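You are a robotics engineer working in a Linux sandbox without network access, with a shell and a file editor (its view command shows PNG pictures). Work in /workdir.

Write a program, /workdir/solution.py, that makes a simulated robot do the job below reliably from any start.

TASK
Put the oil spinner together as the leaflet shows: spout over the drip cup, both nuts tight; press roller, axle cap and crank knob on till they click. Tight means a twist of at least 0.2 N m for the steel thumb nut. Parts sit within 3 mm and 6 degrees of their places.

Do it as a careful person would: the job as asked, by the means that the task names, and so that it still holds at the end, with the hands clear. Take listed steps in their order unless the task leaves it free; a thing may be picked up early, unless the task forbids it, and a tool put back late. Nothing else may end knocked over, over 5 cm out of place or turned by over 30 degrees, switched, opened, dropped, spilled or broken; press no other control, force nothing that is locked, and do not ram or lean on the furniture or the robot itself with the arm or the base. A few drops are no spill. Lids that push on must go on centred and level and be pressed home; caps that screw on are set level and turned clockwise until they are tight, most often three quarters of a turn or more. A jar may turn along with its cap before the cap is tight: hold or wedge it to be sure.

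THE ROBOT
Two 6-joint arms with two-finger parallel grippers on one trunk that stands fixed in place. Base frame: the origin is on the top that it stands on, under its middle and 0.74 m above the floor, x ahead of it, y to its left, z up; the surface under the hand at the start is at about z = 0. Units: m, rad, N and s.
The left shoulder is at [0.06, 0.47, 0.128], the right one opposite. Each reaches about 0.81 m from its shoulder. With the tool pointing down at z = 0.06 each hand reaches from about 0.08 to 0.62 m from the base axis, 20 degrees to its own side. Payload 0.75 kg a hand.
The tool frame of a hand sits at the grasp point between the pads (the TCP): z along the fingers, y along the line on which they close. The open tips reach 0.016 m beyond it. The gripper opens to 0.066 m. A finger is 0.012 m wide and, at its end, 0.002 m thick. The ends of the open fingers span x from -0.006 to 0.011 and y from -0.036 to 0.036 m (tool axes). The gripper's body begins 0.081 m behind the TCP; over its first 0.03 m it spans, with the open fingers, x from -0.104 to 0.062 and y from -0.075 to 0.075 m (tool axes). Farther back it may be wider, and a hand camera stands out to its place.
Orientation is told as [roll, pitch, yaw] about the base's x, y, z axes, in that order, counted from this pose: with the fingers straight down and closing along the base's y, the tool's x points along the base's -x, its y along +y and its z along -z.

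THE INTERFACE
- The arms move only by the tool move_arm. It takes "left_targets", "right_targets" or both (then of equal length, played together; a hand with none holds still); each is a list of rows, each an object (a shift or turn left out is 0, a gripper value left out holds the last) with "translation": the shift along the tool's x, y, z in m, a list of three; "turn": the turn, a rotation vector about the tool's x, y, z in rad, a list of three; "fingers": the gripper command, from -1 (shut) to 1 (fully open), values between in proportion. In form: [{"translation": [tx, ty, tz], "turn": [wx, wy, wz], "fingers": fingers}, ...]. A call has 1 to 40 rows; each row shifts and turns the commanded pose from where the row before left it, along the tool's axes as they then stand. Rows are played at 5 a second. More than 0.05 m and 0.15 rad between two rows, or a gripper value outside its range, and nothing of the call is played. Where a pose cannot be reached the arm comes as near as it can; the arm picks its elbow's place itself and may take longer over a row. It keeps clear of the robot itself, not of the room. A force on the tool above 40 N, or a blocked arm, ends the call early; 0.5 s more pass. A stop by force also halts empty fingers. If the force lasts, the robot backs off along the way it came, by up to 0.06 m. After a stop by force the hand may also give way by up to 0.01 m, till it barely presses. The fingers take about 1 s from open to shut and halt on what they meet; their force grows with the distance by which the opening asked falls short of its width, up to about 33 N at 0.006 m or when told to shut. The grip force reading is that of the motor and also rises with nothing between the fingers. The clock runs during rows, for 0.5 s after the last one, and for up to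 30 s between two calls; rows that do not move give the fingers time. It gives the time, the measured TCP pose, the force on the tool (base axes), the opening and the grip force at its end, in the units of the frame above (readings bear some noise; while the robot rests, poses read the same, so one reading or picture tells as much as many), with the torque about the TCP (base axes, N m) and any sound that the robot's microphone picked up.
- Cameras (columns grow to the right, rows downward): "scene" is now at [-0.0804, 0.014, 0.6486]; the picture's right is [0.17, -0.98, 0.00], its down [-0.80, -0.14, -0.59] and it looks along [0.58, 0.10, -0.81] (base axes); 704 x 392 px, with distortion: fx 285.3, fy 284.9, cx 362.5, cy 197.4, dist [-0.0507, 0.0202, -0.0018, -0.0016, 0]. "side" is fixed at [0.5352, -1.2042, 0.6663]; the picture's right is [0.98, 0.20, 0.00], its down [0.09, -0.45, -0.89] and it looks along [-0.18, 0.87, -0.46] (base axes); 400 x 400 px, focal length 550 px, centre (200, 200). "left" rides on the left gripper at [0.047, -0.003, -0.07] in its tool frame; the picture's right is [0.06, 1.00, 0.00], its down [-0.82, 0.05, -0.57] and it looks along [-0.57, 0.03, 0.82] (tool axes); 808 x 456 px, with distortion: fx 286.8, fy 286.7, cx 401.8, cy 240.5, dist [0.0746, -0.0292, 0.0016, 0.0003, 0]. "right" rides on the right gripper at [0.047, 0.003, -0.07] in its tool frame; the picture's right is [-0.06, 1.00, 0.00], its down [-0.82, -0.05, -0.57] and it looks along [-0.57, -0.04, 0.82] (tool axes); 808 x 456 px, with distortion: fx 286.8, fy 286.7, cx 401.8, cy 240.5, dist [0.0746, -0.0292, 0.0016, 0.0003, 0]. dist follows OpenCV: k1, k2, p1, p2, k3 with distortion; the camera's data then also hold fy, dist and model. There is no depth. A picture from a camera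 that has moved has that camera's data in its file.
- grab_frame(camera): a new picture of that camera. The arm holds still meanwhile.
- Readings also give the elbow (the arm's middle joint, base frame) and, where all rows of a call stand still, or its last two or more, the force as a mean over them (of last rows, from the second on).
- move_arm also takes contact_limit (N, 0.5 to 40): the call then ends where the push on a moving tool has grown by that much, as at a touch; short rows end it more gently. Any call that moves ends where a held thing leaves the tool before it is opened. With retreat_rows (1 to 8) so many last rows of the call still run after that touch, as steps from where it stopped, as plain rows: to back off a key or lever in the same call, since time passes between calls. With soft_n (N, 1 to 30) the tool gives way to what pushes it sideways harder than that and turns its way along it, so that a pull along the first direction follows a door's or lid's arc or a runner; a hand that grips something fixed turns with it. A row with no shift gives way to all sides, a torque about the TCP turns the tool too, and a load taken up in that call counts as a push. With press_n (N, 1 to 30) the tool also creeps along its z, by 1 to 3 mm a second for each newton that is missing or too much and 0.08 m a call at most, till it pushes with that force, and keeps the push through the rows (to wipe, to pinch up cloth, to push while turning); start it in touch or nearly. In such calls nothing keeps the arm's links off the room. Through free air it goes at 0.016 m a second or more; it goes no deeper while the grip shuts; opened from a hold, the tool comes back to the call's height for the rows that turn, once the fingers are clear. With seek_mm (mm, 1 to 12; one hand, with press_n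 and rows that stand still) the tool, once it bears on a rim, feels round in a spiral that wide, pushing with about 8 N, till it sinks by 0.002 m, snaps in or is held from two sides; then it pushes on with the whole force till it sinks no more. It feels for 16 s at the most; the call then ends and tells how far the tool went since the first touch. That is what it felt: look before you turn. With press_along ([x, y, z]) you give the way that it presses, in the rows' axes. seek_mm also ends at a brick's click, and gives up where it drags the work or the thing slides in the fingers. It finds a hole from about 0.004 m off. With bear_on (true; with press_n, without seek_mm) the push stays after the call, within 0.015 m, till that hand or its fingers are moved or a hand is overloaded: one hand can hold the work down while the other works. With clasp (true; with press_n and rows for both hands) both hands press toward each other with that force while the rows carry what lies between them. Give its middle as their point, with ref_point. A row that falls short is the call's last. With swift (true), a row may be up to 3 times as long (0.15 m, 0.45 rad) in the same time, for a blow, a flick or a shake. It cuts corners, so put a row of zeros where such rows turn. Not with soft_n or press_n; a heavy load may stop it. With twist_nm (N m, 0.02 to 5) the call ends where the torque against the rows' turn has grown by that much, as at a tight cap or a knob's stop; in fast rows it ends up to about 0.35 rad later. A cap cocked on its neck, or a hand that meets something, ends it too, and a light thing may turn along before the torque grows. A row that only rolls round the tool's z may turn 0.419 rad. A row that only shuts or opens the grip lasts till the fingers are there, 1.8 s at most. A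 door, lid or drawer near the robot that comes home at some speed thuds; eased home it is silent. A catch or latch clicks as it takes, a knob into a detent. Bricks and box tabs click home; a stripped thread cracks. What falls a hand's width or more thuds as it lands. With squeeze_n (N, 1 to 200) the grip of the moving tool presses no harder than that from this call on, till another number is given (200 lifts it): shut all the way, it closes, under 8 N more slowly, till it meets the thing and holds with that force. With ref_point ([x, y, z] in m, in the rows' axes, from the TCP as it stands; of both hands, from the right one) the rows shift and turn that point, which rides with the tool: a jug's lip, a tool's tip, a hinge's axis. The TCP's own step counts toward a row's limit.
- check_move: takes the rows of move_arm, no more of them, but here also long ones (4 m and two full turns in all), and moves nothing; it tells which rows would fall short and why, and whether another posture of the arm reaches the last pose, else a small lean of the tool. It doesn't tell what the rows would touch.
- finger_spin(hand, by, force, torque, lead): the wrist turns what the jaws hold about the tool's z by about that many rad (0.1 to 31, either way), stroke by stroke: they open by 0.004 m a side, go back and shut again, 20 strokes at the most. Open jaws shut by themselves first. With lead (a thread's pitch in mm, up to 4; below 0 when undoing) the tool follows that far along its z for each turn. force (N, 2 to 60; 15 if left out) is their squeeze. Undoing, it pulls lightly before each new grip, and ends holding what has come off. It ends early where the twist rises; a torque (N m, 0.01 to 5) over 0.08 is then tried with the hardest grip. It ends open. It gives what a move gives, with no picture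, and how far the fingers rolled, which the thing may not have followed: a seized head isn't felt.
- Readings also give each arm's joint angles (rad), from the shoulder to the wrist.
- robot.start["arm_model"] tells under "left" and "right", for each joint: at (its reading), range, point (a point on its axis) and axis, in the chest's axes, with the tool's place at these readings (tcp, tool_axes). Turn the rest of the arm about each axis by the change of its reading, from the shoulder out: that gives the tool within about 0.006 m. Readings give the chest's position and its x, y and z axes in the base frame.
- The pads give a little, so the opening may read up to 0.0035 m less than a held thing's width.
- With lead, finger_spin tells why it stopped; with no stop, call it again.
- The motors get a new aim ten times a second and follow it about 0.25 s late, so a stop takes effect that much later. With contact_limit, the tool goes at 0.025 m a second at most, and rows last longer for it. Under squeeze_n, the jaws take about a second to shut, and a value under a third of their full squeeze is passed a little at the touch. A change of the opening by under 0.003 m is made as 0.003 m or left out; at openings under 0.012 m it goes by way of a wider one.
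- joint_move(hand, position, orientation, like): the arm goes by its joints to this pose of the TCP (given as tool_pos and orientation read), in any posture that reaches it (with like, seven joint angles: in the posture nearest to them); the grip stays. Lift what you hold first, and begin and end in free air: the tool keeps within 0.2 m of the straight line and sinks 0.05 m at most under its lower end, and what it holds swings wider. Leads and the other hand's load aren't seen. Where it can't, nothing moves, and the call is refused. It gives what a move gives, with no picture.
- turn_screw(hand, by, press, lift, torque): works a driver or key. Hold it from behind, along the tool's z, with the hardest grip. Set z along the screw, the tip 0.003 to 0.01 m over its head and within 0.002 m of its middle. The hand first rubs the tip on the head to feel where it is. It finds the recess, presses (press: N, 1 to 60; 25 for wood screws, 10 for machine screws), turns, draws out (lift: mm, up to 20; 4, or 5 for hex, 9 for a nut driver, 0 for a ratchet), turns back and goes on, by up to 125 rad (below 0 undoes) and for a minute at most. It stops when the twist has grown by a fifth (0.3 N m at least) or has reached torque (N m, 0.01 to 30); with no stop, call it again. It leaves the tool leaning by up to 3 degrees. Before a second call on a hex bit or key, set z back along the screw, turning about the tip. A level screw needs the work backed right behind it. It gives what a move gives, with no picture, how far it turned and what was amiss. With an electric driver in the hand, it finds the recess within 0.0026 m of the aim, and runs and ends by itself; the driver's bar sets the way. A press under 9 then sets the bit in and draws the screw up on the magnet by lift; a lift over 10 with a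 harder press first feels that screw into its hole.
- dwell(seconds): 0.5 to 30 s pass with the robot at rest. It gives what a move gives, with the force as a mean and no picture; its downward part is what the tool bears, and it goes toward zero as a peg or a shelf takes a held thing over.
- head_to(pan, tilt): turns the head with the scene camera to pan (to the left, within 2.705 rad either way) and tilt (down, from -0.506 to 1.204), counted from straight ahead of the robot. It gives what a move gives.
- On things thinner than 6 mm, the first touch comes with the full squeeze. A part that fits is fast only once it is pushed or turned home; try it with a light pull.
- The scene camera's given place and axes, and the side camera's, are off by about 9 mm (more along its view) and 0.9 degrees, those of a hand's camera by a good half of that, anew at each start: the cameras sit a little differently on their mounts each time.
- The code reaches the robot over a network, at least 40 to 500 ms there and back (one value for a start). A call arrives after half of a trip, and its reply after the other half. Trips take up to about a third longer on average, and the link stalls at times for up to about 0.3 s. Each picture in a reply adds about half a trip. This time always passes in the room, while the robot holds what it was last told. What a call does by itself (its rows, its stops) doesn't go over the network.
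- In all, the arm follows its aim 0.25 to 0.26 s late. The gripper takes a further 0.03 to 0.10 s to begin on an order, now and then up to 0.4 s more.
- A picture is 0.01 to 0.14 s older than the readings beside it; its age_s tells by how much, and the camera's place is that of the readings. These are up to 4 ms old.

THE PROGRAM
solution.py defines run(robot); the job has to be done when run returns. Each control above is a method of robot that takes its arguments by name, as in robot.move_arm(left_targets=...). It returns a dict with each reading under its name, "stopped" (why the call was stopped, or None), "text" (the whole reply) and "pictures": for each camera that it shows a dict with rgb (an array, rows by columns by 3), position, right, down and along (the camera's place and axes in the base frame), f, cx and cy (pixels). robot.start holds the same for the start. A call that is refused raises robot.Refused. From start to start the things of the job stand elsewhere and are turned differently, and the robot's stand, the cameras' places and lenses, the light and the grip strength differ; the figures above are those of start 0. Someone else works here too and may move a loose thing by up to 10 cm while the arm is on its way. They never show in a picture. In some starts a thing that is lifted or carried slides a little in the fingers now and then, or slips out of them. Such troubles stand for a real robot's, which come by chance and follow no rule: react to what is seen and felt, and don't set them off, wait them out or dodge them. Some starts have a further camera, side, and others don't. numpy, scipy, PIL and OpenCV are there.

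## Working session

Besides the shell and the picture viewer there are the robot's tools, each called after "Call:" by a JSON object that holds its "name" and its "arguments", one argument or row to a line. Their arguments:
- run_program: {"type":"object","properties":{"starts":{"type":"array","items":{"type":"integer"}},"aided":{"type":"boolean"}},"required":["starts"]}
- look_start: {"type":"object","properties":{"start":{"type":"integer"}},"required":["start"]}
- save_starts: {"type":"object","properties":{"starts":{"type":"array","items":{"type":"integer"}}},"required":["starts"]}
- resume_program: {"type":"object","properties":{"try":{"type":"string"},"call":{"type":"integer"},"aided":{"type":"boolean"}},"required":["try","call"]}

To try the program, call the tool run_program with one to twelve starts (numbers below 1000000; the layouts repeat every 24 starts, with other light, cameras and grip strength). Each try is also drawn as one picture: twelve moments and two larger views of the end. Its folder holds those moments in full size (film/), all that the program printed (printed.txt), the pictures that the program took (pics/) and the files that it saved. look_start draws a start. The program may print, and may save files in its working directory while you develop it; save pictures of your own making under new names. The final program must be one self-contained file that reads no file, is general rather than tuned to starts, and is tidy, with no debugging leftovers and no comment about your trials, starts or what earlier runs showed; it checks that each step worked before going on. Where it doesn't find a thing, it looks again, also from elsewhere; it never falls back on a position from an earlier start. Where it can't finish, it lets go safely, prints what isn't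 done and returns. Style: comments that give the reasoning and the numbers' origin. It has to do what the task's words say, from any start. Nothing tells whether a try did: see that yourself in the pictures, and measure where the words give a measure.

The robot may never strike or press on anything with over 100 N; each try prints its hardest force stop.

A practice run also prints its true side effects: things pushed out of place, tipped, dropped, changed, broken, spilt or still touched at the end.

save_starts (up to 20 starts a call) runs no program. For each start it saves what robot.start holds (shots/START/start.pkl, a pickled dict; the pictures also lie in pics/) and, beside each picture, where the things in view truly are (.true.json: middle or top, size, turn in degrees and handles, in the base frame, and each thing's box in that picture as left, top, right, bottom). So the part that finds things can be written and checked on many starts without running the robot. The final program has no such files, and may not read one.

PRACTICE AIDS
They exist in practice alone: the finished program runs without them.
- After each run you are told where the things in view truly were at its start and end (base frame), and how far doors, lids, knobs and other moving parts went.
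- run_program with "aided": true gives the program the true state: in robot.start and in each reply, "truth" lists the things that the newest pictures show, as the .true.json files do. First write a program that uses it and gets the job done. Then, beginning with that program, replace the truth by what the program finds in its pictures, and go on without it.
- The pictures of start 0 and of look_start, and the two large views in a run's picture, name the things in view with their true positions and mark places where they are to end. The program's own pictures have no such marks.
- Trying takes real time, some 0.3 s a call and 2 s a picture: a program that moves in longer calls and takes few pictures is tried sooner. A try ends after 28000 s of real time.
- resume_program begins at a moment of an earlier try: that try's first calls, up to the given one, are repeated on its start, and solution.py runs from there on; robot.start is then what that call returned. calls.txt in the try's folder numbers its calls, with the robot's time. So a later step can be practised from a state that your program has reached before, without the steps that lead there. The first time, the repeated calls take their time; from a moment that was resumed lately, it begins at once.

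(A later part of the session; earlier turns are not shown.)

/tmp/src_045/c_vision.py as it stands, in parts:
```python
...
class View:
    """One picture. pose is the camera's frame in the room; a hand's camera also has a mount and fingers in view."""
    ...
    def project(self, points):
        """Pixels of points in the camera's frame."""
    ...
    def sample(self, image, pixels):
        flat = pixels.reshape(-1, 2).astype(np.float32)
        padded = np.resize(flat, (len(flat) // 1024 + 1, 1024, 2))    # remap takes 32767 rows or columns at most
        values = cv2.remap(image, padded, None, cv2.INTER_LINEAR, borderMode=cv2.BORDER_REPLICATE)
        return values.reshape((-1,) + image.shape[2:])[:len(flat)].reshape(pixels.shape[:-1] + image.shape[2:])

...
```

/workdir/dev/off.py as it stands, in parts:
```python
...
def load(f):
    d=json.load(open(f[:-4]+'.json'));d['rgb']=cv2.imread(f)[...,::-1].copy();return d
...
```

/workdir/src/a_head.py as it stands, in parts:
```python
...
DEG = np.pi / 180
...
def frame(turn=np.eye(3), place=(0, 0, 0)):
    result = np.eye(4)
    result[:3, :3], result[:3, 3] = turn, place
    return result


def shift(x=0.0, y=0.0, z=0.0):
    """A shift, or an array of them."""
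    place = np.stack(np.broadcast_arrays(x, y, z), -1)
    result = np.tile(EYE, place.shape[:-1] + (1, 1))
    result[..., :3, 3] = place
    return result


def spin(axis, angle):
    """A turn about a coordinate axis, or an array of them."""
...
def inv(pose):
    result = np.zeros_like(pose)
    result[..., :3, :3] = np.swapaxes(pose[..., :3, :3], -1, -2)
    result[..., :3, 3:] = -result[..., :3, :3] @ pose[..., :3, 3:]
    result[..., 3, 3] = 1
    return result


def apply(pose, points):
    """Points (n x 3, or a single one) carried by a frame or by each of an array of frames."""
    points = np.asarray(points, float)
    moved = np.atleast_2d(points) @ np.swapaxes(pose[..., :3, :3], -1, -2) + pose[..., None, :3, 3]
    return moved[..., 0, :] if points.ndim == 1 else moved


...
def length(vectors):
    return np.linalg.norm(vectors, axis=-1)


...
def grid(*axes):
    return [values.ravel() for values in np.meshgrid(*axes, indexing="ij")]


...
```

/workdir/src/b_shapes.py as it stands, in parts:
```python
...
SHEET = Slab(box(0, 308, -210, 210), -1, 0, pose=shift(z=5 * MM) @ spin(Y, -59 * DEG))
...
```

Call:
{"name": "run_program", "arguments": {
  "starts": [12,13,14,15,16,17]
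}}

```text
start 12: the program ran to its end; ended at 972 s after 596 calls; force stops 0; side effects: none; picture: runs/046_start12/film.png
truly, at the start (base frame, m): spinner base middle [0.327, -0.021, 0.084], turned -90.0 degrees; drip cup middle [0.228, -0.493, 0.014], turned 154.0 degrees; bearing bush middle [0.292, -0.344, 0.005], turned -85.0 degrees; spinner drum middle [0.495, 0.265, 0.04], turned -176.0 degrees; spinner basket middle [0.29, 0.243, 0.048], turned -86.0 degrees; spinner lid middle [0.293, 0.417, 0.011], turned 78.0 degrees; spacer sleeve middle [0.298, -0.264, 0.02], turned -100.0 degrees; spacer sleeve middle [0.197, -0.278, 0.02], turned -42.0 degrees; bridge bar middle [0.479, -0.279, 0.021], turned -95.0 degrees; hand wheel middle [0.052, -0.278, 0.013], turned -98.0 degrees; steel thumb nut middle [0.152, -0.012, 0.007], turned 45.0 degrees; steel thumb nut middle [0.401, -0.249, 0.007], turned 103.0 degrees; drive roller middle [0.412, -0.349, 0.009], turned 20.0 degrees; axle cap middle [0.291, -0.193, 0.007], turned -166.0 degrees; crank knob middle [0.468, 0.057, 0.009], turned -80.0 degrees; oil spinner leaflet middle [0.623, -0.076, 0.133], turned -89.0 degrees
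truly, at the end (base frame, m): spinner base middle [0.327, -0.022, 0.084], turned -91.0 degrees; drip cup middle [0.259, -0.021, 0.028], turned -46.0 degrees; bearing bush middle [0.368, -0.023, 0.071], turned -61.0 degrees; spinner drum middle [0.355, -0.023, 0.09], turned -92.0 degrees; spinner basket middle [0.368, -0.023, 0.124], turned -101.0 degrees; spinner lid middle [0.369, -0.023, 0.135], turned 31.0 degrees; spacer sleeve middle [0.369, 0.09, 0.128], turned -177.0 degrees; spacer sleeve middle [0.367, -0.134, 0.128], turned -73.0 degrees; bridge bar middle [0.369, -0.022, 0.168], turned -91.0 degrees; hand wheel middle [0.368, -0.074, 0.17], turned -92.0 degrees; steel thumb nut middle [0.369, 0.089, 0.165], turned -140.0 degrees; steel thumb nut middle [0.367, -0.135, 0.165], turned -92.0 degrees; drive roller middle [0.368, -0.023, 0.168], turned 94.0 degrees; axle cap middle [0.368, -0.074, 0.187], turned 164.0 degrees; crank knob middle [0.367, -0.103, 0.187], turned -108.0 degrees
Trouble: the drip cup does not sit in its place.
The oil spinner is put together.

start 13: the program ran to its end; ended at 1298 s after 621 calls; force stops 0; side effects: none; picture: runs/046_start13/film.png
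truly, at the start (base frame, m): spinner base middle [0.375, 0.056, 0.084], turned -84.0 degrees; drip cup middle [0.108, -0.184, 0.014], turned -5.0 degrees; bearing bush middle [0.208, -0.086, 0.005], turned -130.0 degrees; spinner drum middle [0.564, 0.333, 0.04], turned 112.0 degrees; spinner basket middle [0.326, 0.278, 0.048], turned -89.0 degrees; spinner lid middle [0.266, 0.452, 0.011], turned 92.0 degrees; spacer sleeve middle [0.273, -0.226, 0.02], turned -68.0 degrees; spacer sleeve middle [0.259, -0.141, 0.02], turned 33.0 degrees; bridge bar middle [0.411, -0.24, 0.021], turned -89.0 degrees; hand wheel middle [0.297, -0.421, 0.013], turned -166.0 degrees; steel thumb nut middle [0.164, -0.276, 0.007], turned -136.0 degrees; steel thumb nut middle [0.594, -0.299, 0.007], turned 87.0 degrees; drive roller middle [0.097, -0.313, 0.009], turned -16.0 degrees; axle cap middle [0.48, -0.413, 0.007], turned 6.0 degrees; crank knob middle [0.386, 0.463, 0.009], turned -135.0 degrees; oil spinner leaflet middle [0.619, -0.032, 0.133], turned -92.0 degrees
truly, at the end (base frame, m): spinner base middle [0.376, 0.056, 0.084], turned -83.0 degrees; drip cup middle [0.31, 0.048, 0.028], turned -56.0 degrees; bearing bush middle [0.417, 0.06, 0.071], turned -121.0 degrees; spinner drum middle [0.404, 0.058, 0.09], turned -83.0 degrees; spinner basket middle [0.416, 0.06, 0.124], turned -111.0 degrees; spinner lid middle [0.417, 0.061, 0.135], turned 145.0 degrees; spacer sleeve middle [0.429, -0.05, 0.128], turned -44.0 degrees; spacer sleeve middle [0.403, 0.172, 0.128], turned 69.0 degrees; bridge bar middle [0.417, 0.061, 0.168], turned -83.0 degrees; hand wheel middle [0.422, 0.01, 0.17], turned -85.0 degrees; steel thumb nut middle [0.403, 0.172, 0.165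], turned 47.0 degrees; steel thumb nut middle [0.43, -0.051, 0.165], turned 83.0 degrees; drive roller middle [0.416, 0.06, 0.168], turned -173.0 degrees; axle cap middle [0.423, 0.009, 0.187], turned 42.0 degrees; crank knob middle [0.425, -0.019, 0.187], turned 96.0 degrees
The oil spinner is put together.

start 14: the program ran to its end; ended at 1114 s after 598 calls; force stops 0; side effects: none; picture: runs/046_start14/film.png
truly, at the start (base frame, m): spinner base middle [0.29, 0.045, 0.084], turned -1.0 degrees; drip cup middle [0.137, -0.222, 0.014], turned 128.0 degrees; bearing bush middle [0.089, -0.297, 0.005], turned 61.0 degrees; spinner drum middle [0.522, 0.375, 0.04], turned -175.0 degrees; spinner basket middle [0.064, 0.196, 0.048], turned -149.0 degrees; spinner lid middle [0.229, 0.475, 0.011], turned -38.0 degrees; spacer sleeve middle [0.175, -0.385, 0.02], turned 63.0 degrees; spacer sleeve middle [0.212, -0.338, 0.02], turned 80.0 degrees; bridge bar middle [0.447, -0.302, 0.021], turned -92.0 degrees; hand wheel middle [0.272, -0.257, 0.013], turned -70.0 degrees; steel thumb nut middle [0.217, -0.123, 0.007], turned 117.0 degrees; steel thumb nut middle [0.476, -0.483, 0.007], turned 22.0 degrees; drive roller middle [0.419, -0.1, 0.009], turned 36.0 degrees; axle cap middle [0.247, -0.514, 0.007], turned -50.0 degrees; crank knob middle [0.381, 0.285, 0.009], turned -57.0 degrees; oil spinner leaflet middle [0.584, -0.06, 0.133], turned -90.0 degrees
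truly, at the end (base frame, m): spinner base middle [0.29, 0.046, 0.084], turned 0.0 degrees; drip cup middle [0.29, -0.022, 0.028], turned 143.0 degrees; bearing bush middle [0.29, 0.087, 0.071], turned -105.0 degrees; spinner drum middle [0.29, 0.074, 0.09], turned 0.0 degrees; spinner basket middle [0.29, 0.087, 0.124], turned -120.0 degrees; spinner lid middle [0.29, 0.086, 0.135], turned -104.0 degrees; spacer sleeve middle [0.403, 0.087, 0.128], turned -29.0 degrees; spacer sleeve middle [0.178, 0.087, 0.128], turned -144.0 degrees; bridge bar middle [0.29, 0.087, 0.168], turned -1.0 degrees; hand wheel middle [0.341, 0.086, 0.17], turned 0.0 degrees; steel thumb nut middle [0.178, 0.088, 0.165], turned 136.0 degrees; steel thumb nut middle [0.402, 0.086, 0.165], turned 128.0 degrees; drive roller middle [0.29, 0.087, 0.168], turned 80.0 degrees; axle cap middle [0.341, 0.086, 0.187], turned 145.0 degrees; crank knob middle [0.37, 0.086, 0.187], turned -167.0 degrees
Trouble: stopped in row 6 (right hand): the held thing left the tool; the commanded pose is now the measured one.
The oil spinner is put together.

start 15: the program ran to its end; ended at 978 s after 509 calls; force stops 0; side effects: none; picture: runs/046_start15/film.png
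truly, at the start (base frame, m): spinner base middle [0.261, 0.026, 0.084], turned -123.0 degrees; drip cup middle [0.076, -0.269, 0.014], turned -172.0 degrees; bearing bush middle [0.229, -0.189, 0.005], turned 43.0 degrees; spinner drum middle [0.471, 0.323, 0.04], turned -165.0 degrees; spinner basket middle [0.296, 0.269, 0.048], turned -90.0 degrees; spinner lid middle [0.375, 0.535, 0.011], turned 155.0 degrees; spacer sleeve middle [0.255, -0.24, 0.02], turned 85.0 degrees; spacer sleeve middle [0.501, -0.328, 0.02], turned 66.0 degrees; bridge bar middle [0.497, -0.14, 0.021], turned -91.0 degrees; hand wheel middle [0.373, -0.218, 0.013], turned 77.0 degrees; steel thumb nut middle [0.522, -0.441, 0.007], turned -146.0 degrees; steel thumb nut middle [0.291, -0.328, 0.007], turned -26.0 degrees; drive roller middle [0.356, -0.356, 0.009], turned 92.0 degrees; axle cap middle [0.206, -0.283, 0.007], turned -69.0 degrees; crank knob middle [0.15, 0.317, 0.009], turned 112.0 degrees; oil spinner leaflet middle [0.634, -0.01, 0.133], turned -90.0 degrees
truly, at the end (base frame, m): spinner base middle [0.261, 0.026, 0.084], turned -123.0 degrees; drip cup middle [0.204, 0.062, 0.028], turned 65.0 degrees; bearing bush middle [0.296, 0.004, 0.071], turned -49.0 degrees; spinner drum middle [0.285, 0.011, 0.09], turned -122.0 degrees; spinner basket middle [0.295, 0.004, 0.124], turned -109.0 degrees; spinner lid middle [0.296, 0.004, 0.135], turned 76.0 degrees; spacer sleeve middle [0.356, 0.099, 0.128], turned 172.0 degrees; spacer sleeve middle [0.235, -0.091, 0.128], turned 107.0 degrees; bridge bar middle [0.296, 0.004, 0.168], turned -123.0 degrees; hand wheel middle [0.267, -0.039, 0.17], turned -120.0 degrees; steel thumb nut middle [0.235, -0.09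, 0.165], turned 53.0 degrees; steel thumb nut middle [0.356, 0.098, 0.165], turned -154.0 degrees; drive roller middle [0.295, 0.004, 0.168], turned 133.0 degrees; axle cap middle [0.268, -0.039, 0.187], turned -42.0 degrees; crank knob middle [0.253, -0.064, 0.187], turned 12.0 degrees
The oil spinner is put together.

start 16: the program ran to its end; ended at 986 s after 526 calls; force stops 0; side effects: none; picture: runs/046_start16/film.png
truly, at the start (base frame, m): spinner base middle [0.284, 0.05, 0.084], turned -90.0 degrees; drip cup middle [0.29, -0.442, 0.014], turned -78.0 degrees; bearing bush middle [0.137, -0.004, 0.005], turned -153.0 degrees; spinner drum middle [0.495, 0.319, 0.04], turned 3.0 degrees; spinner basket middle [0.059, 0.155, 0.048], turned 106.0 degrees; spinner lid middle [0.261, 0.45, 0.011], turned 123.0 degrees; spacer sleeve middle [0.056, -0.168, 0.02], turned -139.0 degrees; spacer sleeve middle [0.25, -0.311, 0.02], turned 114.0 degrees; bridge bar middle [0.432, -0.255, 0.021], turned -87.0 degrees; hand wheel middle [0.335, -0.149, 0.013], turned 88.0 degrees; steel thumb nut middle [0.135, -0.085, 0.007], turned 165.0 degrees; steel thumb nut middle [0.238, -0.244, 0.007], turned 76.0 degrees; drive roller middle [0.358, -0.318, 0.009], turned -60.0 degrees; axle cap middle [0.141, -0.265, 0.007], turned -119.0 degrees; crank knob middle [0.427, 0.506, 0.009], turned -6.0 degrees; oil spinner leaflet middle [0.584, -0.01, 0.133], turned -90.0 degrees
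truly, at the end (base frame, m): spinner base middle [0.284, 0.05, 0.084], turned -90.0 degrees; drip cup middle [0.216, 0.051, 0.028], turned -78.0 degrees; bearing bush middle [0.325, 0.05, 0.071], turned 178.0 degrees; spinner drum middle [0.312, 0.049, 0.09], turned -90.0 degrees; spinner basket middle [0.324, 0.05, 0.124], turned 136.0 degrees; spinner lid middle [0.325, 0.05, 0.135], turned 94.0 degrees; spacer sleeve middle [0.324, 0.162, 0.128], turned -48.0 degrees; spacer sleeve middle [0.325, -0.063, 0.128], turned 100.0 degrees; bridge bar middle [0.325, 0.049, 0.168], turned -90.0 degrees; hand wheel middle [0.325, -0.002, 0.17], turned -88.0 degrees; steel thumb nut middle [0.325, 0.162, 0.165], turned 29.0 degrees; steel thumb nut middle [0.325, -0.062, 0.165], turned -125.0 degrees; drive roller middle [0.324, 0.05, 0.168], turned -15.0 degrees; axle cap middle [0.325, -0.002, 0.187], turned -134.0 degrees; crank knob middle [0.326, -0.031, 0.187], turned 95.0 degrees
Trouble: stopped in row 6 (right hand): the held thing left the tool; the commanded pose is now the measured one.
The oil spinner is put together.

start 17: the program ran to its end; ended at 1043 s after 581 calls; force stops 0; side effects: none; picture: runs/046_start17/film.png
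truly, at the start (base frame, m): spinner base middle [0.312, 0.053, 0.084], turned -82.0 degrees; drip cup middle [0.318, -0.383, 0.014], turned -113.0 degrees; bearing bush middle [0.341, -0.297, 0.005], turned -1.0 degrees; spinner drum middle [0.558, 0.359, 0.04], turned 171.0 degrees; spinner basket middle [0.209, 0.313, 0.048], turned -54.0 degrees; spinner lid middle [0.229, 0.534, 0.011], turned 39.0 degrees; spacer sleeve middle [0.169, -0.138, 0.02], turned 122.0 degrees; spacer sleeve middle [0.206, -0.32, 0.02], turned 143.0 degrees; bridge bar middle [0.475, -0.277, 0.021], turned -91.0 degrees; hand wheel middle [0.254, -0.163, 0.013], turned 141.0 degrees; steel thumb nut middle [0.487, 0.015, 0.007], turned -37.0 degrees; steel thumb nut middle [0.049, -0.116, 0.007], turned 62.0 degrees; drive roller middle [0.413, -0.196, 0.009], turned -22.0 degrees; axle cap middle [0.061, -0.319, 0.007], turned -127.0 degrees; crank knob middle [0.327, 0.276, 0.009], turned -142.0 degrees; oil spinner leaflet middle [0.631, -0.038, 0.133], turned -90.0 degrees
truly, at the end (base frame, m): spinner base middle [0.314, 0.053, 0.084], turned -81.0 degrees; drip cup middle [0.247, 0.042, 0.028], turned -120.0 degrees; bearing bush middle [0.355, 0.06, 0.071], turned -173.0 degrees; spinner drum middle [0.342, 0.057, 0.09], turned -81.0 degrees; spinner basket middle [0.354, 0.06, 0.124], turned -61.0 degrees; spinner lid middle [0.355, 0.059, 0.135], turned -49.0 degrees; spacer sleeve middle [0.337, 0.17, 0.128], turned 174.0 degrees; spacer sleeve middle [0.371, -0.052, 0.128], turned 136.0 degrees; bridge bar middle [0.355, 0.059, 0.168], turned -82.0 degrees; hand wheel middle [0.362, 0.008, 0.17], turned -81.0 degrees; steel thumb nut middle [0.338, 0.17, 0.165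], turned 49.0 degrees; steel thumb nut middle [0.371, -0.051, 0.165], turned -64.0 degrees; drive roller middle [0.354, 0.06, 0.168], turned 1.0 degrees; axle cap middle [0.363, 0.008, 0.187], turned 46.0 degrees; crank knob middle [0.367, -0.02, 0.187], turned -80.0 degrees
Trouble: the lid has turned in the fingers.
The oil spinner is put together.
```

View /workdir/runs/046_start15/film.png

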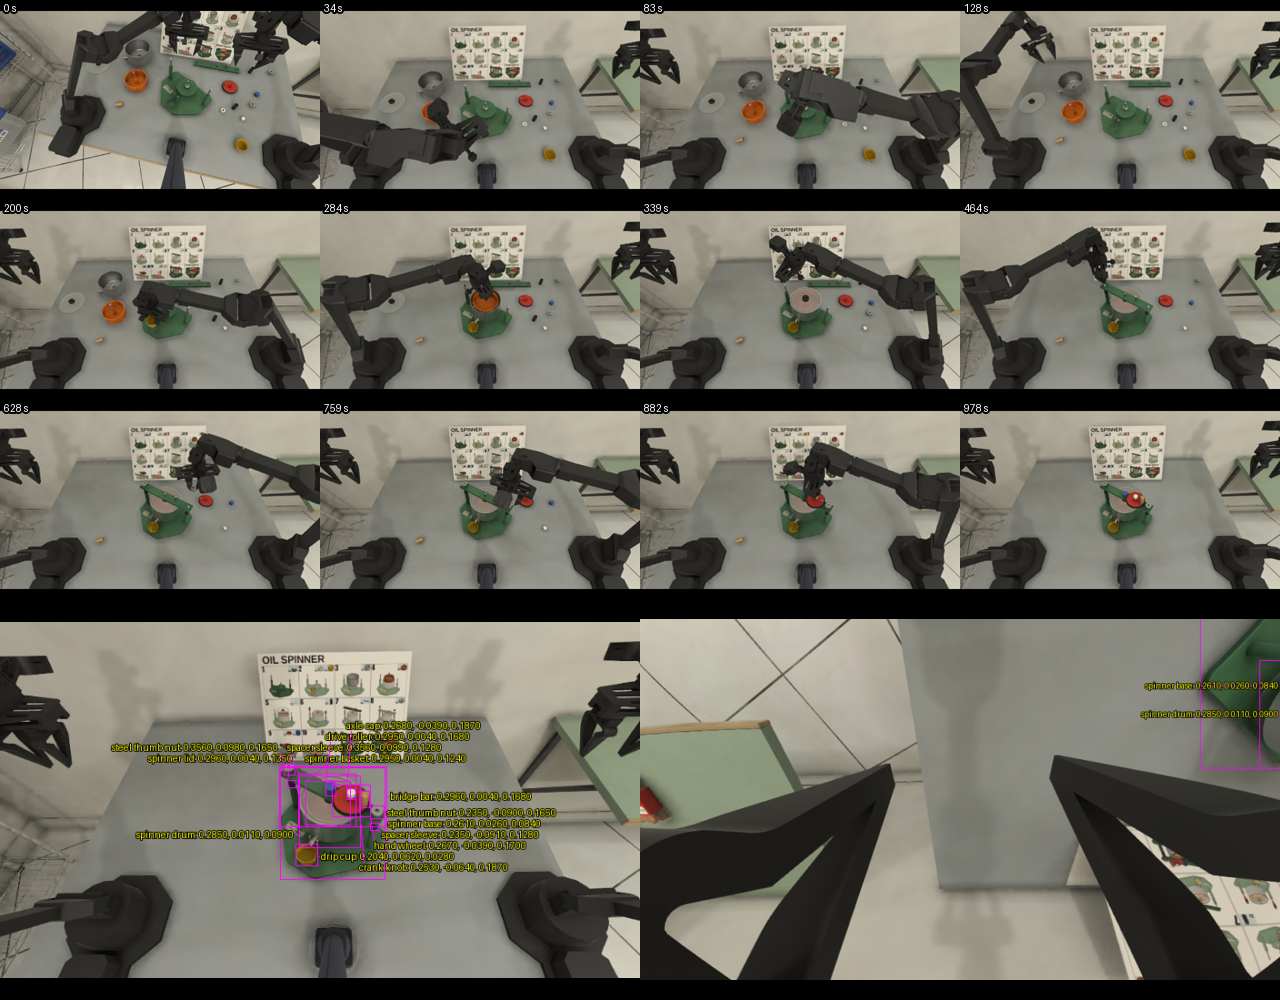

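```bash
cd /workdir; cp solution.py /tmp/solution_046.py; cp -r src /tmp/src_046; ls runs/046_start12 runs/046_start12/film; tail -5 runs/046_start12/calls.txt | cut -c1-300
```

```text
runs/046_start12:
calls.txt
film
film.png
pics
printed.txt
solution.py

runs/046_start12/film:
00_0s.png
01_41s.png
02_103s.png
03_162s.png
04_226s.png
05_301s.png
06_434s.png
07_569s.png
08_669s.png
09_780s.png
10_880s.png
11_972s.png
592 964.0 s move_arm
593 965.5 s move_arm
594 965.6 s grab_frame
595 966.8 s move_arm
596 971.6 s move_arm
```

```bash
cd /workdir; cat > /tmp/leaf.py <<'E'
exec(open('/workdir/dev/off.py').read())
L={'046_start12':(0.623,-0.076,-89),'046_start13':(0.619,-0.032,-92),'046_start14':(0.584,-0.06,-90),'046_start17':(0.631,-0.038,-90),'045_start54':(0.634,-0.01,-90),'046_start15':(0.634,-0.01,-90)}
out=[]
for run,(x,y,yaw) in L.items():
    leaf=shift(x,y)@spin(Z,(yaw+90)*DEG)@shift(-0.0965)@SHEET.pose
    a,c=grid(np.linspace(0.32,-0.01,440),np.linspace(0.22,-0.22,586));pts=apply(leaf,np.c_[a,c,0*a]);best=(0,None)
    for f in glob.glob(f'/workdir/runs/{run}/pics/*.json'):
        if 'true' in f or 'side' in f: continue
        d=json.load(open(f));P=frame(np.column_stack([d['right'],d['down'],d['along']]),d['position'])
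        loc=apply(inv(P),pts[::997]);ok=(loc[:,2]>0.05)&(abs(loc[:,0]/loc[:,2])<1.2)&(loc[:,1]/loc[:,2]>-0.8)&(loc[:,1]/loc[:,2]<(0.6 if 'scene' in f else 0.15))
        eye=apply(inv(leaf),P[:3,3]);s=ok.mean()**3*eye[2]/length(eye-(0.15,0,0))**3
        if s>best[0]: best=(s,f)
    d=load(best[1][:-5]+'.png');v=View(d)
    out.append(v.sample(d['rgb'].astype(np.float32),v.project(apply(inv(v.pose),pts))).reshape(440,586,3)[...,::-1]);print(run,best)
cv2.imwrite('/tmp/leaf.png',np.vstack([np.hstack(out[:3]),np.hstack(out[3:])]).astype(np.uint8))
E
python /tmp/leaf.py
```

```text
046_start12 (np.float64(1.5850303512793043), '/workdir/runs/046_start12/pics/054_right.json')
046_start13 (np.float64(2.9811703658655944), '/workdir/runs/046_start13/pics/577_right.json')
046_start14 (np.float64(3.794767889912475), '/workdir/runs/046_start14/pics/628_left.json')
046_start17 (np.float64(1.5679402279276382), '/workdir/runs/046_start17/pics/027_left.json')
045_start54 (np.float64(1.842500459554051), '/workdir/runs/045_start54/pics/468_right.json')
046_start15 (np.float64(1.3320841683744142), '/workdir/runs/046_start15/pics/165_scene.json')
```

View /tmp/leaf.png

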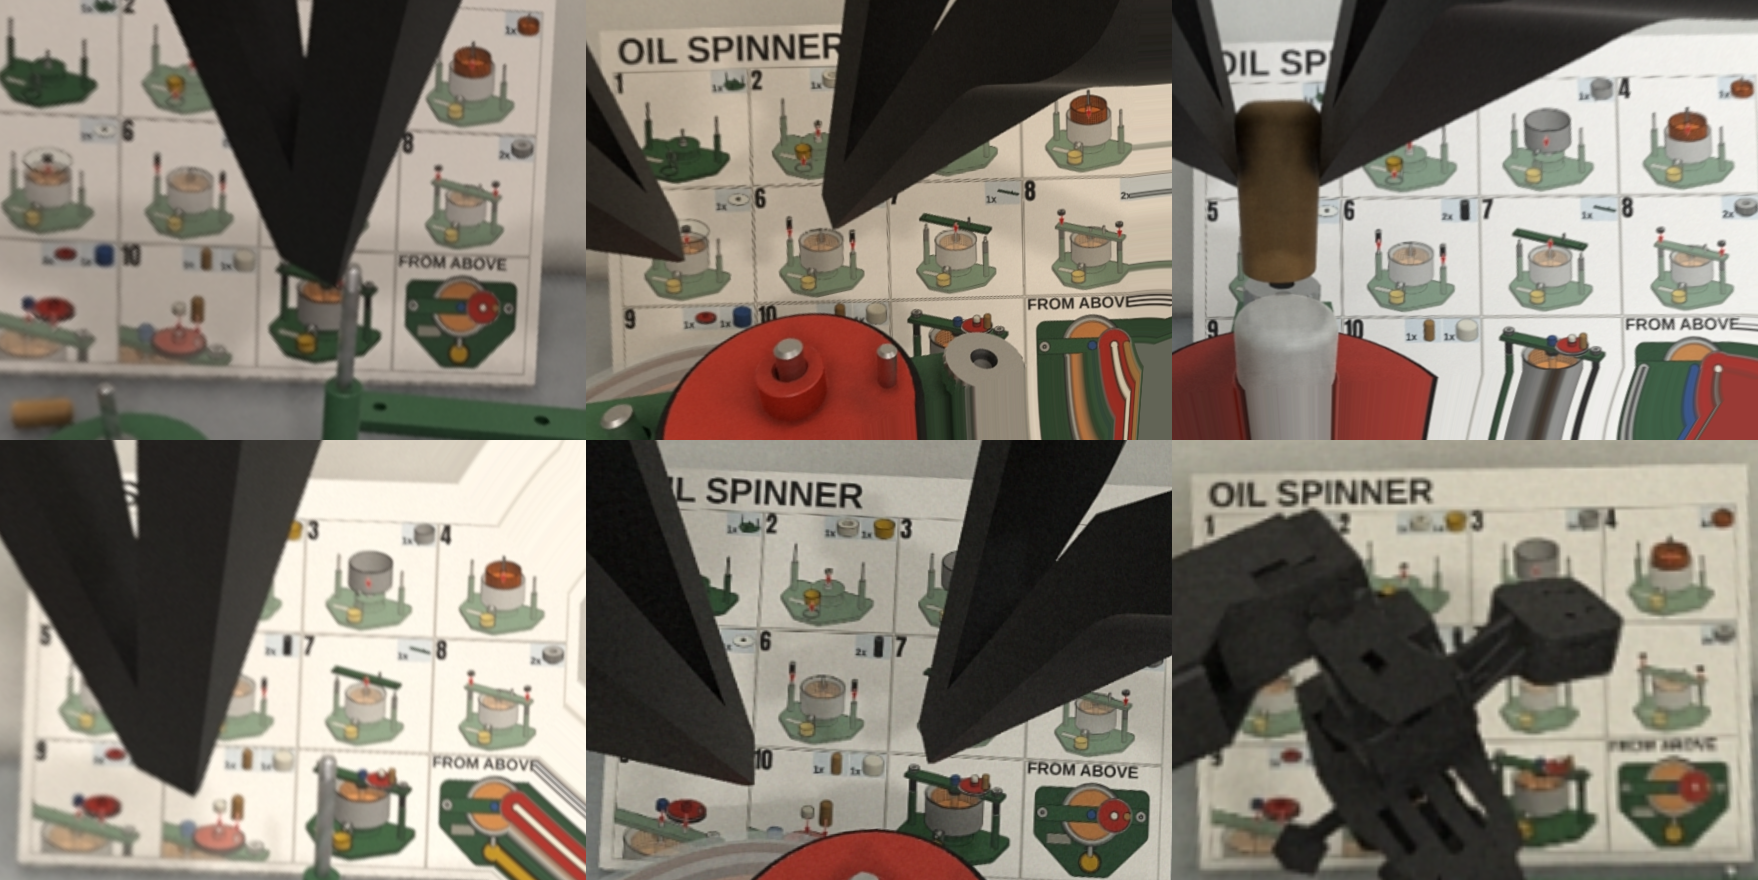

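Call:
{"name": "run_program", "arguments": {
  "starts": [18,19,20,21,22,23]
}}

```text
start 18: the program ran to its end; ended at 1296 s after 614 calls; force stops 0; side effects: none; picture: runs/047_start18/film.png
truly, at the start (base frame, m): spinner base middle [0.284, 0.05, 0.084], turned -90.0 degrees; drip cup middle [0.389, -0.44, 0.014], turned -60.0 degrees; bearing bush middle [0.268, -0.334, 0.005], turned 95.0 degrees; spinner drum middle [0.484, 0.417, 0.04], turned -177.0 degrees; spinner basket middle [0.2, 0.293, 0.048], turned 178.0 degrees; spinner lid middle [0.295, 0.445, 0.011], turned -90.0 degrees; spacer sleeve middle [0.228, -0.149, 0.02], turned 89.0 degrees; spacer sleeve middle [0.101, -0.17, 0.02], turned -145.0 degrees; bridge bar middle [0.472, -0.336, 0.021], turned 173.0 degrees; hand wheel middle [0.31, -0.172, 0.013], turned -162.0 degrees; steel thumb nut middle [0.003, -0.111, 0.007], turned 0.0 degrees; steel thumb nut middle [0.015, -0.308, 0.007], turned -170.0 degrees; drive roller middle [0.428, -0.028, 0.009], turned -93.0 degrees; axle cap middle [0.134, -0.349, 0.007], turned 44.0 degrees; crank knob middle [0.107, 0.362, 0.009], turned 66.0 degrees; oil spinner leaflet middle [0.555, 0.023, 0.133], turned -90.0 degrees
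truly, at the end (base frame, m): spinner base middle [0.284, 0.05, 0.084], turned -90.0 degrees; drip cup middle [0.218, 0.05, 0.028], turned -60.0 degrees; bearing bush middle [0.325, 0.05, 0.071], turned 148.0 degrees; spinner drum middle [0.313, 0.049, 0.09], turned -90.0 degrees; spinner basket middle [0.326, 0.05, 0.124], turned 161.0 degrees; spinner lid middle [0.327, 0.05, 0.135], turned -120.0 degrees; spacer sleeve middle [0.326, 0.162, 0.128], turned 80.0 degrees; spacer sleeve middle [0.326, -0.062, 0.128], turned 169.0 degrees; bridge bar middle [0.325, 0.05, 0.168], turned -89.0 degrees; hand wheel middle [0.326, -0.003, 0.17], turned -89.0 degrees; steel thumb nut middle [0.325, 0.162, 0.165], turned -150.0 degrees; steel thumb nut middle [0.326, -0.062, 0.165], turned -98.0 degrees; drive roller middle [0.416, 0.067, 0.009], turned -94.0 degrees; axle cap middle [0.134, -0.349, 0.007], turned 44.0 degrees; crank knob middle [0.107, 0.362, 0.009], turned 66.0 degrees
Trouble: the drive roller is no longer where it was.
Trouble: no grip takes the drive roller to its place.
Trouble: no grip takes the drive roller to its place.
Trouble: no grip takes the drive roller to its place.
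Trouble: no grip takes the drive roller to its place.
Trouble: no grip takes the drive roller to its place.
Trouble: no grip takes the drive roller to its place.
Trouble: no grip takes the drive roller to its place.
Trouble: no grip takes the drive roller to its place.
Trouble: no grip takes the drive roller to its place.
Trouble: no grip takes the drive roller to its place.
Trouble: no grip takes the drive roller to its place.
Trouble: no grip takes the drive roller to its place.
Not done: drive roller, axle cap, crank knob.

start 19: the program ran to its end; ended at 1527 s after 785 calls; force stops 0; side effects: none; picture: runs/047_start19/film.png
truly, at the start (base frame, m): spinner base middle [0.388, 0.061, 0.084], turned -85.0 degrees; drip cup middle [0.4, -0.344, 0.014], turned 146.0 degrees; bearing bush middle [0.379, -0.255, 0.005], turned 105.0 degrees; spinner drum middle [0.543, 0.367, 0.04], turned -94.0 degrees; spinner basket middle [0.29, 0.275, 0.048], turned -90.0 degrees; spinner lid middle [0.242, 0.45, 0.011], turned 146.0 degrees; spacer sleeve middle [0.316, -0.465, 0.02], turned 25.0 degrees; spacer sleeve middle [0.302, -0.172, 0.02], turned 125.0 degrees; bridge bar middle [0.485, -0.25, 0.021], turned -92.0 degrees; hand wheel middle [0.393, -0.161, 0.013], turned 73.0 degrees; steel thumb nut middle [0.6, -0.253, 0.007], turned 179.0 degrees; steel thumb nut middle [0.205, -0.188, 0.007], turned -149.0 degrees; drive roller middle [0.224, -0.318, 0.009], turned 41.0 degrees; axle cap middle [0.252, -0.46, 0.007], turned 106.0 degrees; crank knob middle [0.377, 0.398, 0.009], turned -92.0 degrees; oil spinner leaflet middle [0.634, -0.01, 0.133], turned -90.0 degrees
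truly, at the end (base frame, m): spinner base middle [0.39, 0.055, 0.084], turned -88.0 degrees; drip cup middle [0.324, 0.053, 0.028], turned 164.0 degrees; bearing bush middle [0.431, 0.056, 0.071], turned -89.0 degrees; spinner drum middle [0.419, 0.055, 0.09], turned -87.0 degrees; spinner basket middle [0.431, 0.056, 0.124], turned -66.0 degrees; spinner lid middle [0.432, 0.057, 0.135], turned -137.0 degrees; spacer sleeve middle [0.435, -0.056, 0.128], turned 52.0 degrees; spacer sleeve middle [0.427, 0.167, 0.128], turned 155.0 degrees; bridge bar middle [0.431, 0.057, 0.168], turned -88.0 degrees; hand wheel middle [0.432, 0.005, 0.17], turned -86.0 degrees; steel thumb nut middle [0.435, -0.056, 0.165], turned 177.0 degrees; steel thumb nut middle [0.427, 0.168, 0.165], turned 32.0 degrees; drive roller middle [0.431, 0.056, 0.168], turned -104.0 degrees; axle cap middle [0.433, 0.005, 0.187], turned -72.0 degrees; crank knob middle [0.434, -0.024, 0.187], turned 92.0 degrees
Trouble: the basket is no longer where it was.
Trouble: stopped in row 6 (left hand): the held thing left the tool; the commanded pose is now the measured one.
The oil spinner is put together.

start 20: the program ran to its end; ended at 1014 s after 549 calls; force stops 0; side effects: none; picture: runs/047_start20/film.png
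truly, at the start (base frame, m): spinner base middle [0.332, -0.038, 0.084], turned -86.0 degrees; drip cup middle [0.085, -0.13, 0.014], turned -2.0 degrees; bearing bush middle [0.302, -0.426, 0.005], turned -175.0 degrees; spinner drum middle [0.532, 0.214, 0.04], turned -66.0 degrees; spinner basket middle [0.189, 0.198, 0.048], turned -37.0 degrees; spinner lid middle [0.268, 0.407, 0.011], turned -133.0 degrees; spacer sleeve middle [0.285, -0.212, 0.02], turned 132.0 degrees; spacer sleeve middle [0.378, -0.273, 0.02], turned 96.0 degrees; bridge bar middle [0.387, -0.521, 0.021], turned -9.0 degrees; hand wheel middle [0.474, -0.244, 0.013], turned 13.0 degrees; steel thumb nut middle [0.417, -0.427, 0.007], turned -147.0 degrees; steel thumb nut middle [0.484, -0.402, 0.007], turned 106.0 degrees; drive roller middle [0.23, -0.253, 0.009], turned 94.0 degrees; axle cap middle [0.363, -0.342, 0.007], turned 25.0 degrees; crank knob middle [0.371, 0.191, 0.009], turned -91.0 degrees; oil spinner leaflet middle [0.634, -0.11, 0.133], turned -90.0 degrees
truly, at the end (base frame, m): spinner base middle [0.331, -0.037, 0.084], turned -85.0 degrees; drip cup middle [0.263, -0.043, 0.028], turned -88.0 degrees; bearing bush middle [0.372, -0.034, 0.071], turned -125.0 degrees; spinner drum middle [0.36, -0.035, 0.09], turned -85.0 degrees; spinner basket middle [0.372, -0.034, 0.124], turned -30.0 degrees; spinner lid middle [0.373, -0.034, 0.135], turned -113.0 degrees; spacer sleeve middle [0.363, 0.078, 0.128], turned 47.0 degrees; spacer sleeve middle [0.381, -0.145, 0.128], turned 102.0 degrees; bridge bar middle [0.372, -0.034, 0.168], turned -85.0 degrees; hand wheel middle [0.375, -0.085, 0.17], turned -83.0 degrees; steel thumb nut middle [0.381, -0.145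, 0.165], turned 18.0 degrees; steel thumb nut middle [0.363, 0.078, 0.165], turned 1.0 degrees; drive roller middle [0.372, -0.034, 0.168], turned 147.0 degrees; axle cap middle [0.376, -0.086, 0.187], turned 60.0 degrees; crank knob middle [0.379, -0.114, 0.187], turned -102.0 degrees
Trouble: the drum is no longer where it was.
The oil spinner is put together.

start 21: the program ran to its end; ended at 1232 s after 642 calls; force stops 0; side effects: none; picture: runs/047_start21/film.png
truly, at the start (base frame, m): spinner base middle [0.293, 0.064, 0.084], turned 9.0 degrees; drip cup middle [0.267, -0.258, 0.014], turned 107.0 degrees; bearing bush middle [0.184, -0.318, 0.005], turned 107.0 degrees; spinner drum middle [0.43, 0.301, 0.04], turned 7.0 degrees; spinner basket middle [0.231, 0.318, 0.048], turned 126.0 degrees; spinner lid middle [0.351, 0.497, 0.011], turned 177.0 degrees; spacer sleeve middle [0.195, -0.433, 0.02], turned -91.0 degrees; spacer sleeve middle [0.116, -0.132, 0.02], turned -106.0 degrees; bridge bar middle [0.557, -0.348, 0.021], turned 24.0 degrees; hand wheel middle [0.381, -0.138, 0.013], turned -50.0 degrees; steel thumb nut middle [0.362, -0.497, 0.007], turned 147.0 degrees; steel thumb nut middle [0.26, -0.137, 0.007], turned 111.0 degrees; drive roller middle [0.164, -0.135, 0.009], turned 115.0 degrees; axle cap middle [0.25, -0.189, 0.007], turned -133.0 degrees; crank knob middle [0.561, 0.423, 0.009], turned 43.0 degrees; oil spinner leaflet middle [0.571, -0.023, 0.133], turned -91.0 degrees
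truly, at the end (base frame, m): spinner base middle [0.293, 0.066, 0.084], turned 9.0 degrees; drip cup middle [0.304, 0.0, 0.028], turned 161.0 degrees; bearing bush middle [0.286, 0.107, 0.071], turned -27.0 degrees; spinner drum middle [0.288, 0.094, 0.09], turned 9.0 degrees; spinner basket middle [0.286, 0.106, 0.124], turned 105.0 degrees; spinner lid middle [0.286, 0.106, 0.135], turned 107.0 degrees; spacer sleeve middle [0.397, 0.125, 0.128], turned -172.0 degrees; spacer sleeve middle [0.175, 0.088, 0.128], turned -126.0 degrees; bridge bar middle [0.286, 0.106, 0.168], turned 9.0 degrees; hand wheel middle [0.337, 0.114, 0.17], turned 11.0 degrees; steel thumb nut middle [0.397, 0.125, 0.165], turned 20.0 degrees; steel thumb nut middle [0.176, 0.089, 0.165], turned -101.0 degrees; drive roller middle [0.286, 0.106, 0.168], turned -160.0 degrees; axle cap middle [0.337, 0.114, 0.187], turned 57.0 degrees; crank knob middle [0.365, 0.119, 0.187], turned 27.0 degrees
Trouble: the bearing bush is no longer where it was.
The oil spinner is put together.

start 22: the program ran to its end; ended at 1170 s after 670 calls; force stops 0; side effects: none; picture: runs/047_start22/film.png
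truly, at the start (base frame, m): spinner base middle [0.337, 0.012, 0.084], turned -179.0 degrees; drip cup middle [0.355, 0.198, 0.014], turned 40.0 degrees; bearing bush middle [0.284, -0.437, 0.005], turned -62.0 degrees; spinner drum middle [0.513, 0.324, 0.04], turned -167.0 degrees; spinner basket middle [0.244, 0.265, 0.048], turned -91.0 degrees; spinner lid middle [0.245, 0.446, 0.011], turned -68.0 degrees; spacer sleeve middle [0.271, -0.224, 0.02], turned 98.0 degrees; spacer sleeve middle [0.351, -0.408, 0.02], turned -11.0 degrees; bridge bar middle [0.485, -0.25, 0.021], turned -92.0 degrees; hand wheel middle [0.096, -0.194, 0.013], turned 74.0 degrees; steel thumb nut middle [0.4, -0.253, 0.007], turned 27.0 degrees; steel thumb nut middle [0.231, -0.243, 0.007], turned -90.0 degrees; drive roller middle [0.304, -0.271, 0.009], turned -132.0 degrees; axle cap middle [0.295, -0.167, 0.007], turned -12.0 degrees; crank knob middle [0.48, 0.505, 0.009], turned 14.0 degrees; oil spinner leaflet middle [0.634, -0.01, 0.133], turned -90.0 degrees
truly, at the end (base frame, m): spinner base middle [0.34, 0.006, 0.084], turned 178.0 degrees; drip cup middle [0.342, 0.074, 0.028], turned -8.0 degrees; spinner drum middle [0.339, -0.023, 0.09], turned 180.0 degrees; spinner basket middle [0.338, -0.036, 0.124], turned -110.0 degrees; spinner lid middle [0.339, -0.035, 0.135], turned 109.0 degrees; spacer sleeve middle [0.451, -0.038, 0.128], turned 81.0 degrees; spacer sleeve middle [0.227, -0.031, 0.128], turned 32.0 degrees; bridge bar middle [0.339, -0.035, 0.168], turned 178.0 degrees; hand wheel middle [0.287, -0.033, 0.17], turned -179.0 degrees; steel thumb nut middle [0.45, -0.038, 0.165], turned -18.0 degrees; steel thumb nut middle [0.226, -0.032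, 0.165], turned 70.0 degrees; drive roller middle [0.338, -0.036, 0.168], turned -179.0 degrees; axle cap middle [0.288, -0.033, 0.187], turned -59.0 degrees; crank knob middle [0.258, -0.034, 0.187], turned 179.0 degrees
Trouble: the hand does not get to the nut.
The oil spinner is put together.

start 23: the program ran to its end; ended at 1594 s after 720 calls; force stops 0; side effects: none; picture: runs/047_start23/film.png
truly, at the start (base frame, m): spinner base middle [0.342, -0.005, 0.084], turned -179.0 degrees; drip cup middle [0.387, -0.422, 0.014], turned -94.0 degrees; bearing bush middle [0.435, -0.527, 0.005], turned 13.0 degrees; spinner drum middle [0.507, 0.199, 0.04], turned 1.0 degrees; spinner basket middle [0.345, 0.183, 0.048], turned -89.0 degrees; spinner lid middle [0.231, 0.385, 0.011], turned 135.0 degrees; spacer sleeve middle [0.189, -0.223, 0.02], turned -173.0 degrees; spacer sleeve middle [0.256, -0.415, 0.02], turned 174.0 degrees; bridge bar middle [0.472, -0.257, 0.021], turned -87.0 degrees; hand wheel middle [0.352, -0.244, 0.013], turned -4.0 degrees; steel thumb nut middle [0.234, -0.518, 0.007], turned -133.0 degrees; steel thumb nut middle [0.248, -0.275, 0.007], turned -110.0 degrees; drive roller middle [0.203, -0.14, 0.009], turned 164.0 degrees; axle cap middle [0.133, -0.326, 0.007], turned -152.0 degrees; crank knob middle [0.429, 0.323, 0.009], turned -174.0 degrees; oil spinner leaflet middle [0.634, -0.11, 0.133], turned -90.0 degrees
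truly, at the end (base frame, m): spinner base middle [0.345, -0.014, 0.084], turned 177.0 degrees; drip cup middle [0.349, 0.052, 0.028], turned -20.0 degrees; bearing bush middle [0.343, -0.055, 0.071], turned 68.0 degrees; spinner drum middle [0.344, -0.043, 0.09], turned 178.0 degrees; spinner basket middle [0.342, -0.055, 0.124], turned -105.0 degrees; spinner lid middle [0.343, -0.055, 0.135], turned -25.0 degrees; spacer sleeve middle [0.454, -0.062, 0.128], turned 172.0 degrees; spacer sleeve middle [0.231, -0.049, 0.128], turned -143.0 degrees; bridge bar middle [0.344, -0.055, 0.168], turned 177.0 degrees; hand wheel middle [0.292, -0.051, 0.17], turned 176.0 degrees; steel thumb nut middle [0.231, -0.049, 0.165], turned 90.0 degrees; steel thumb nut middle [0.455, -0.061, 0.165], turned 37.0 degrees; drive roller middle [0.342, -0.055, 0.168], turned 110.0 degrees; axle cap middle [0.292, -0.052, 0.187], turned 115.0 degrees; crank knob middle [0.264, -0.049, 0.187], turned 174.0 degrees
Trouble: the bearing bush is no longer where it was.
Trouble: the bridge bar does not go all the way down.
The oil spinner is put together.
```

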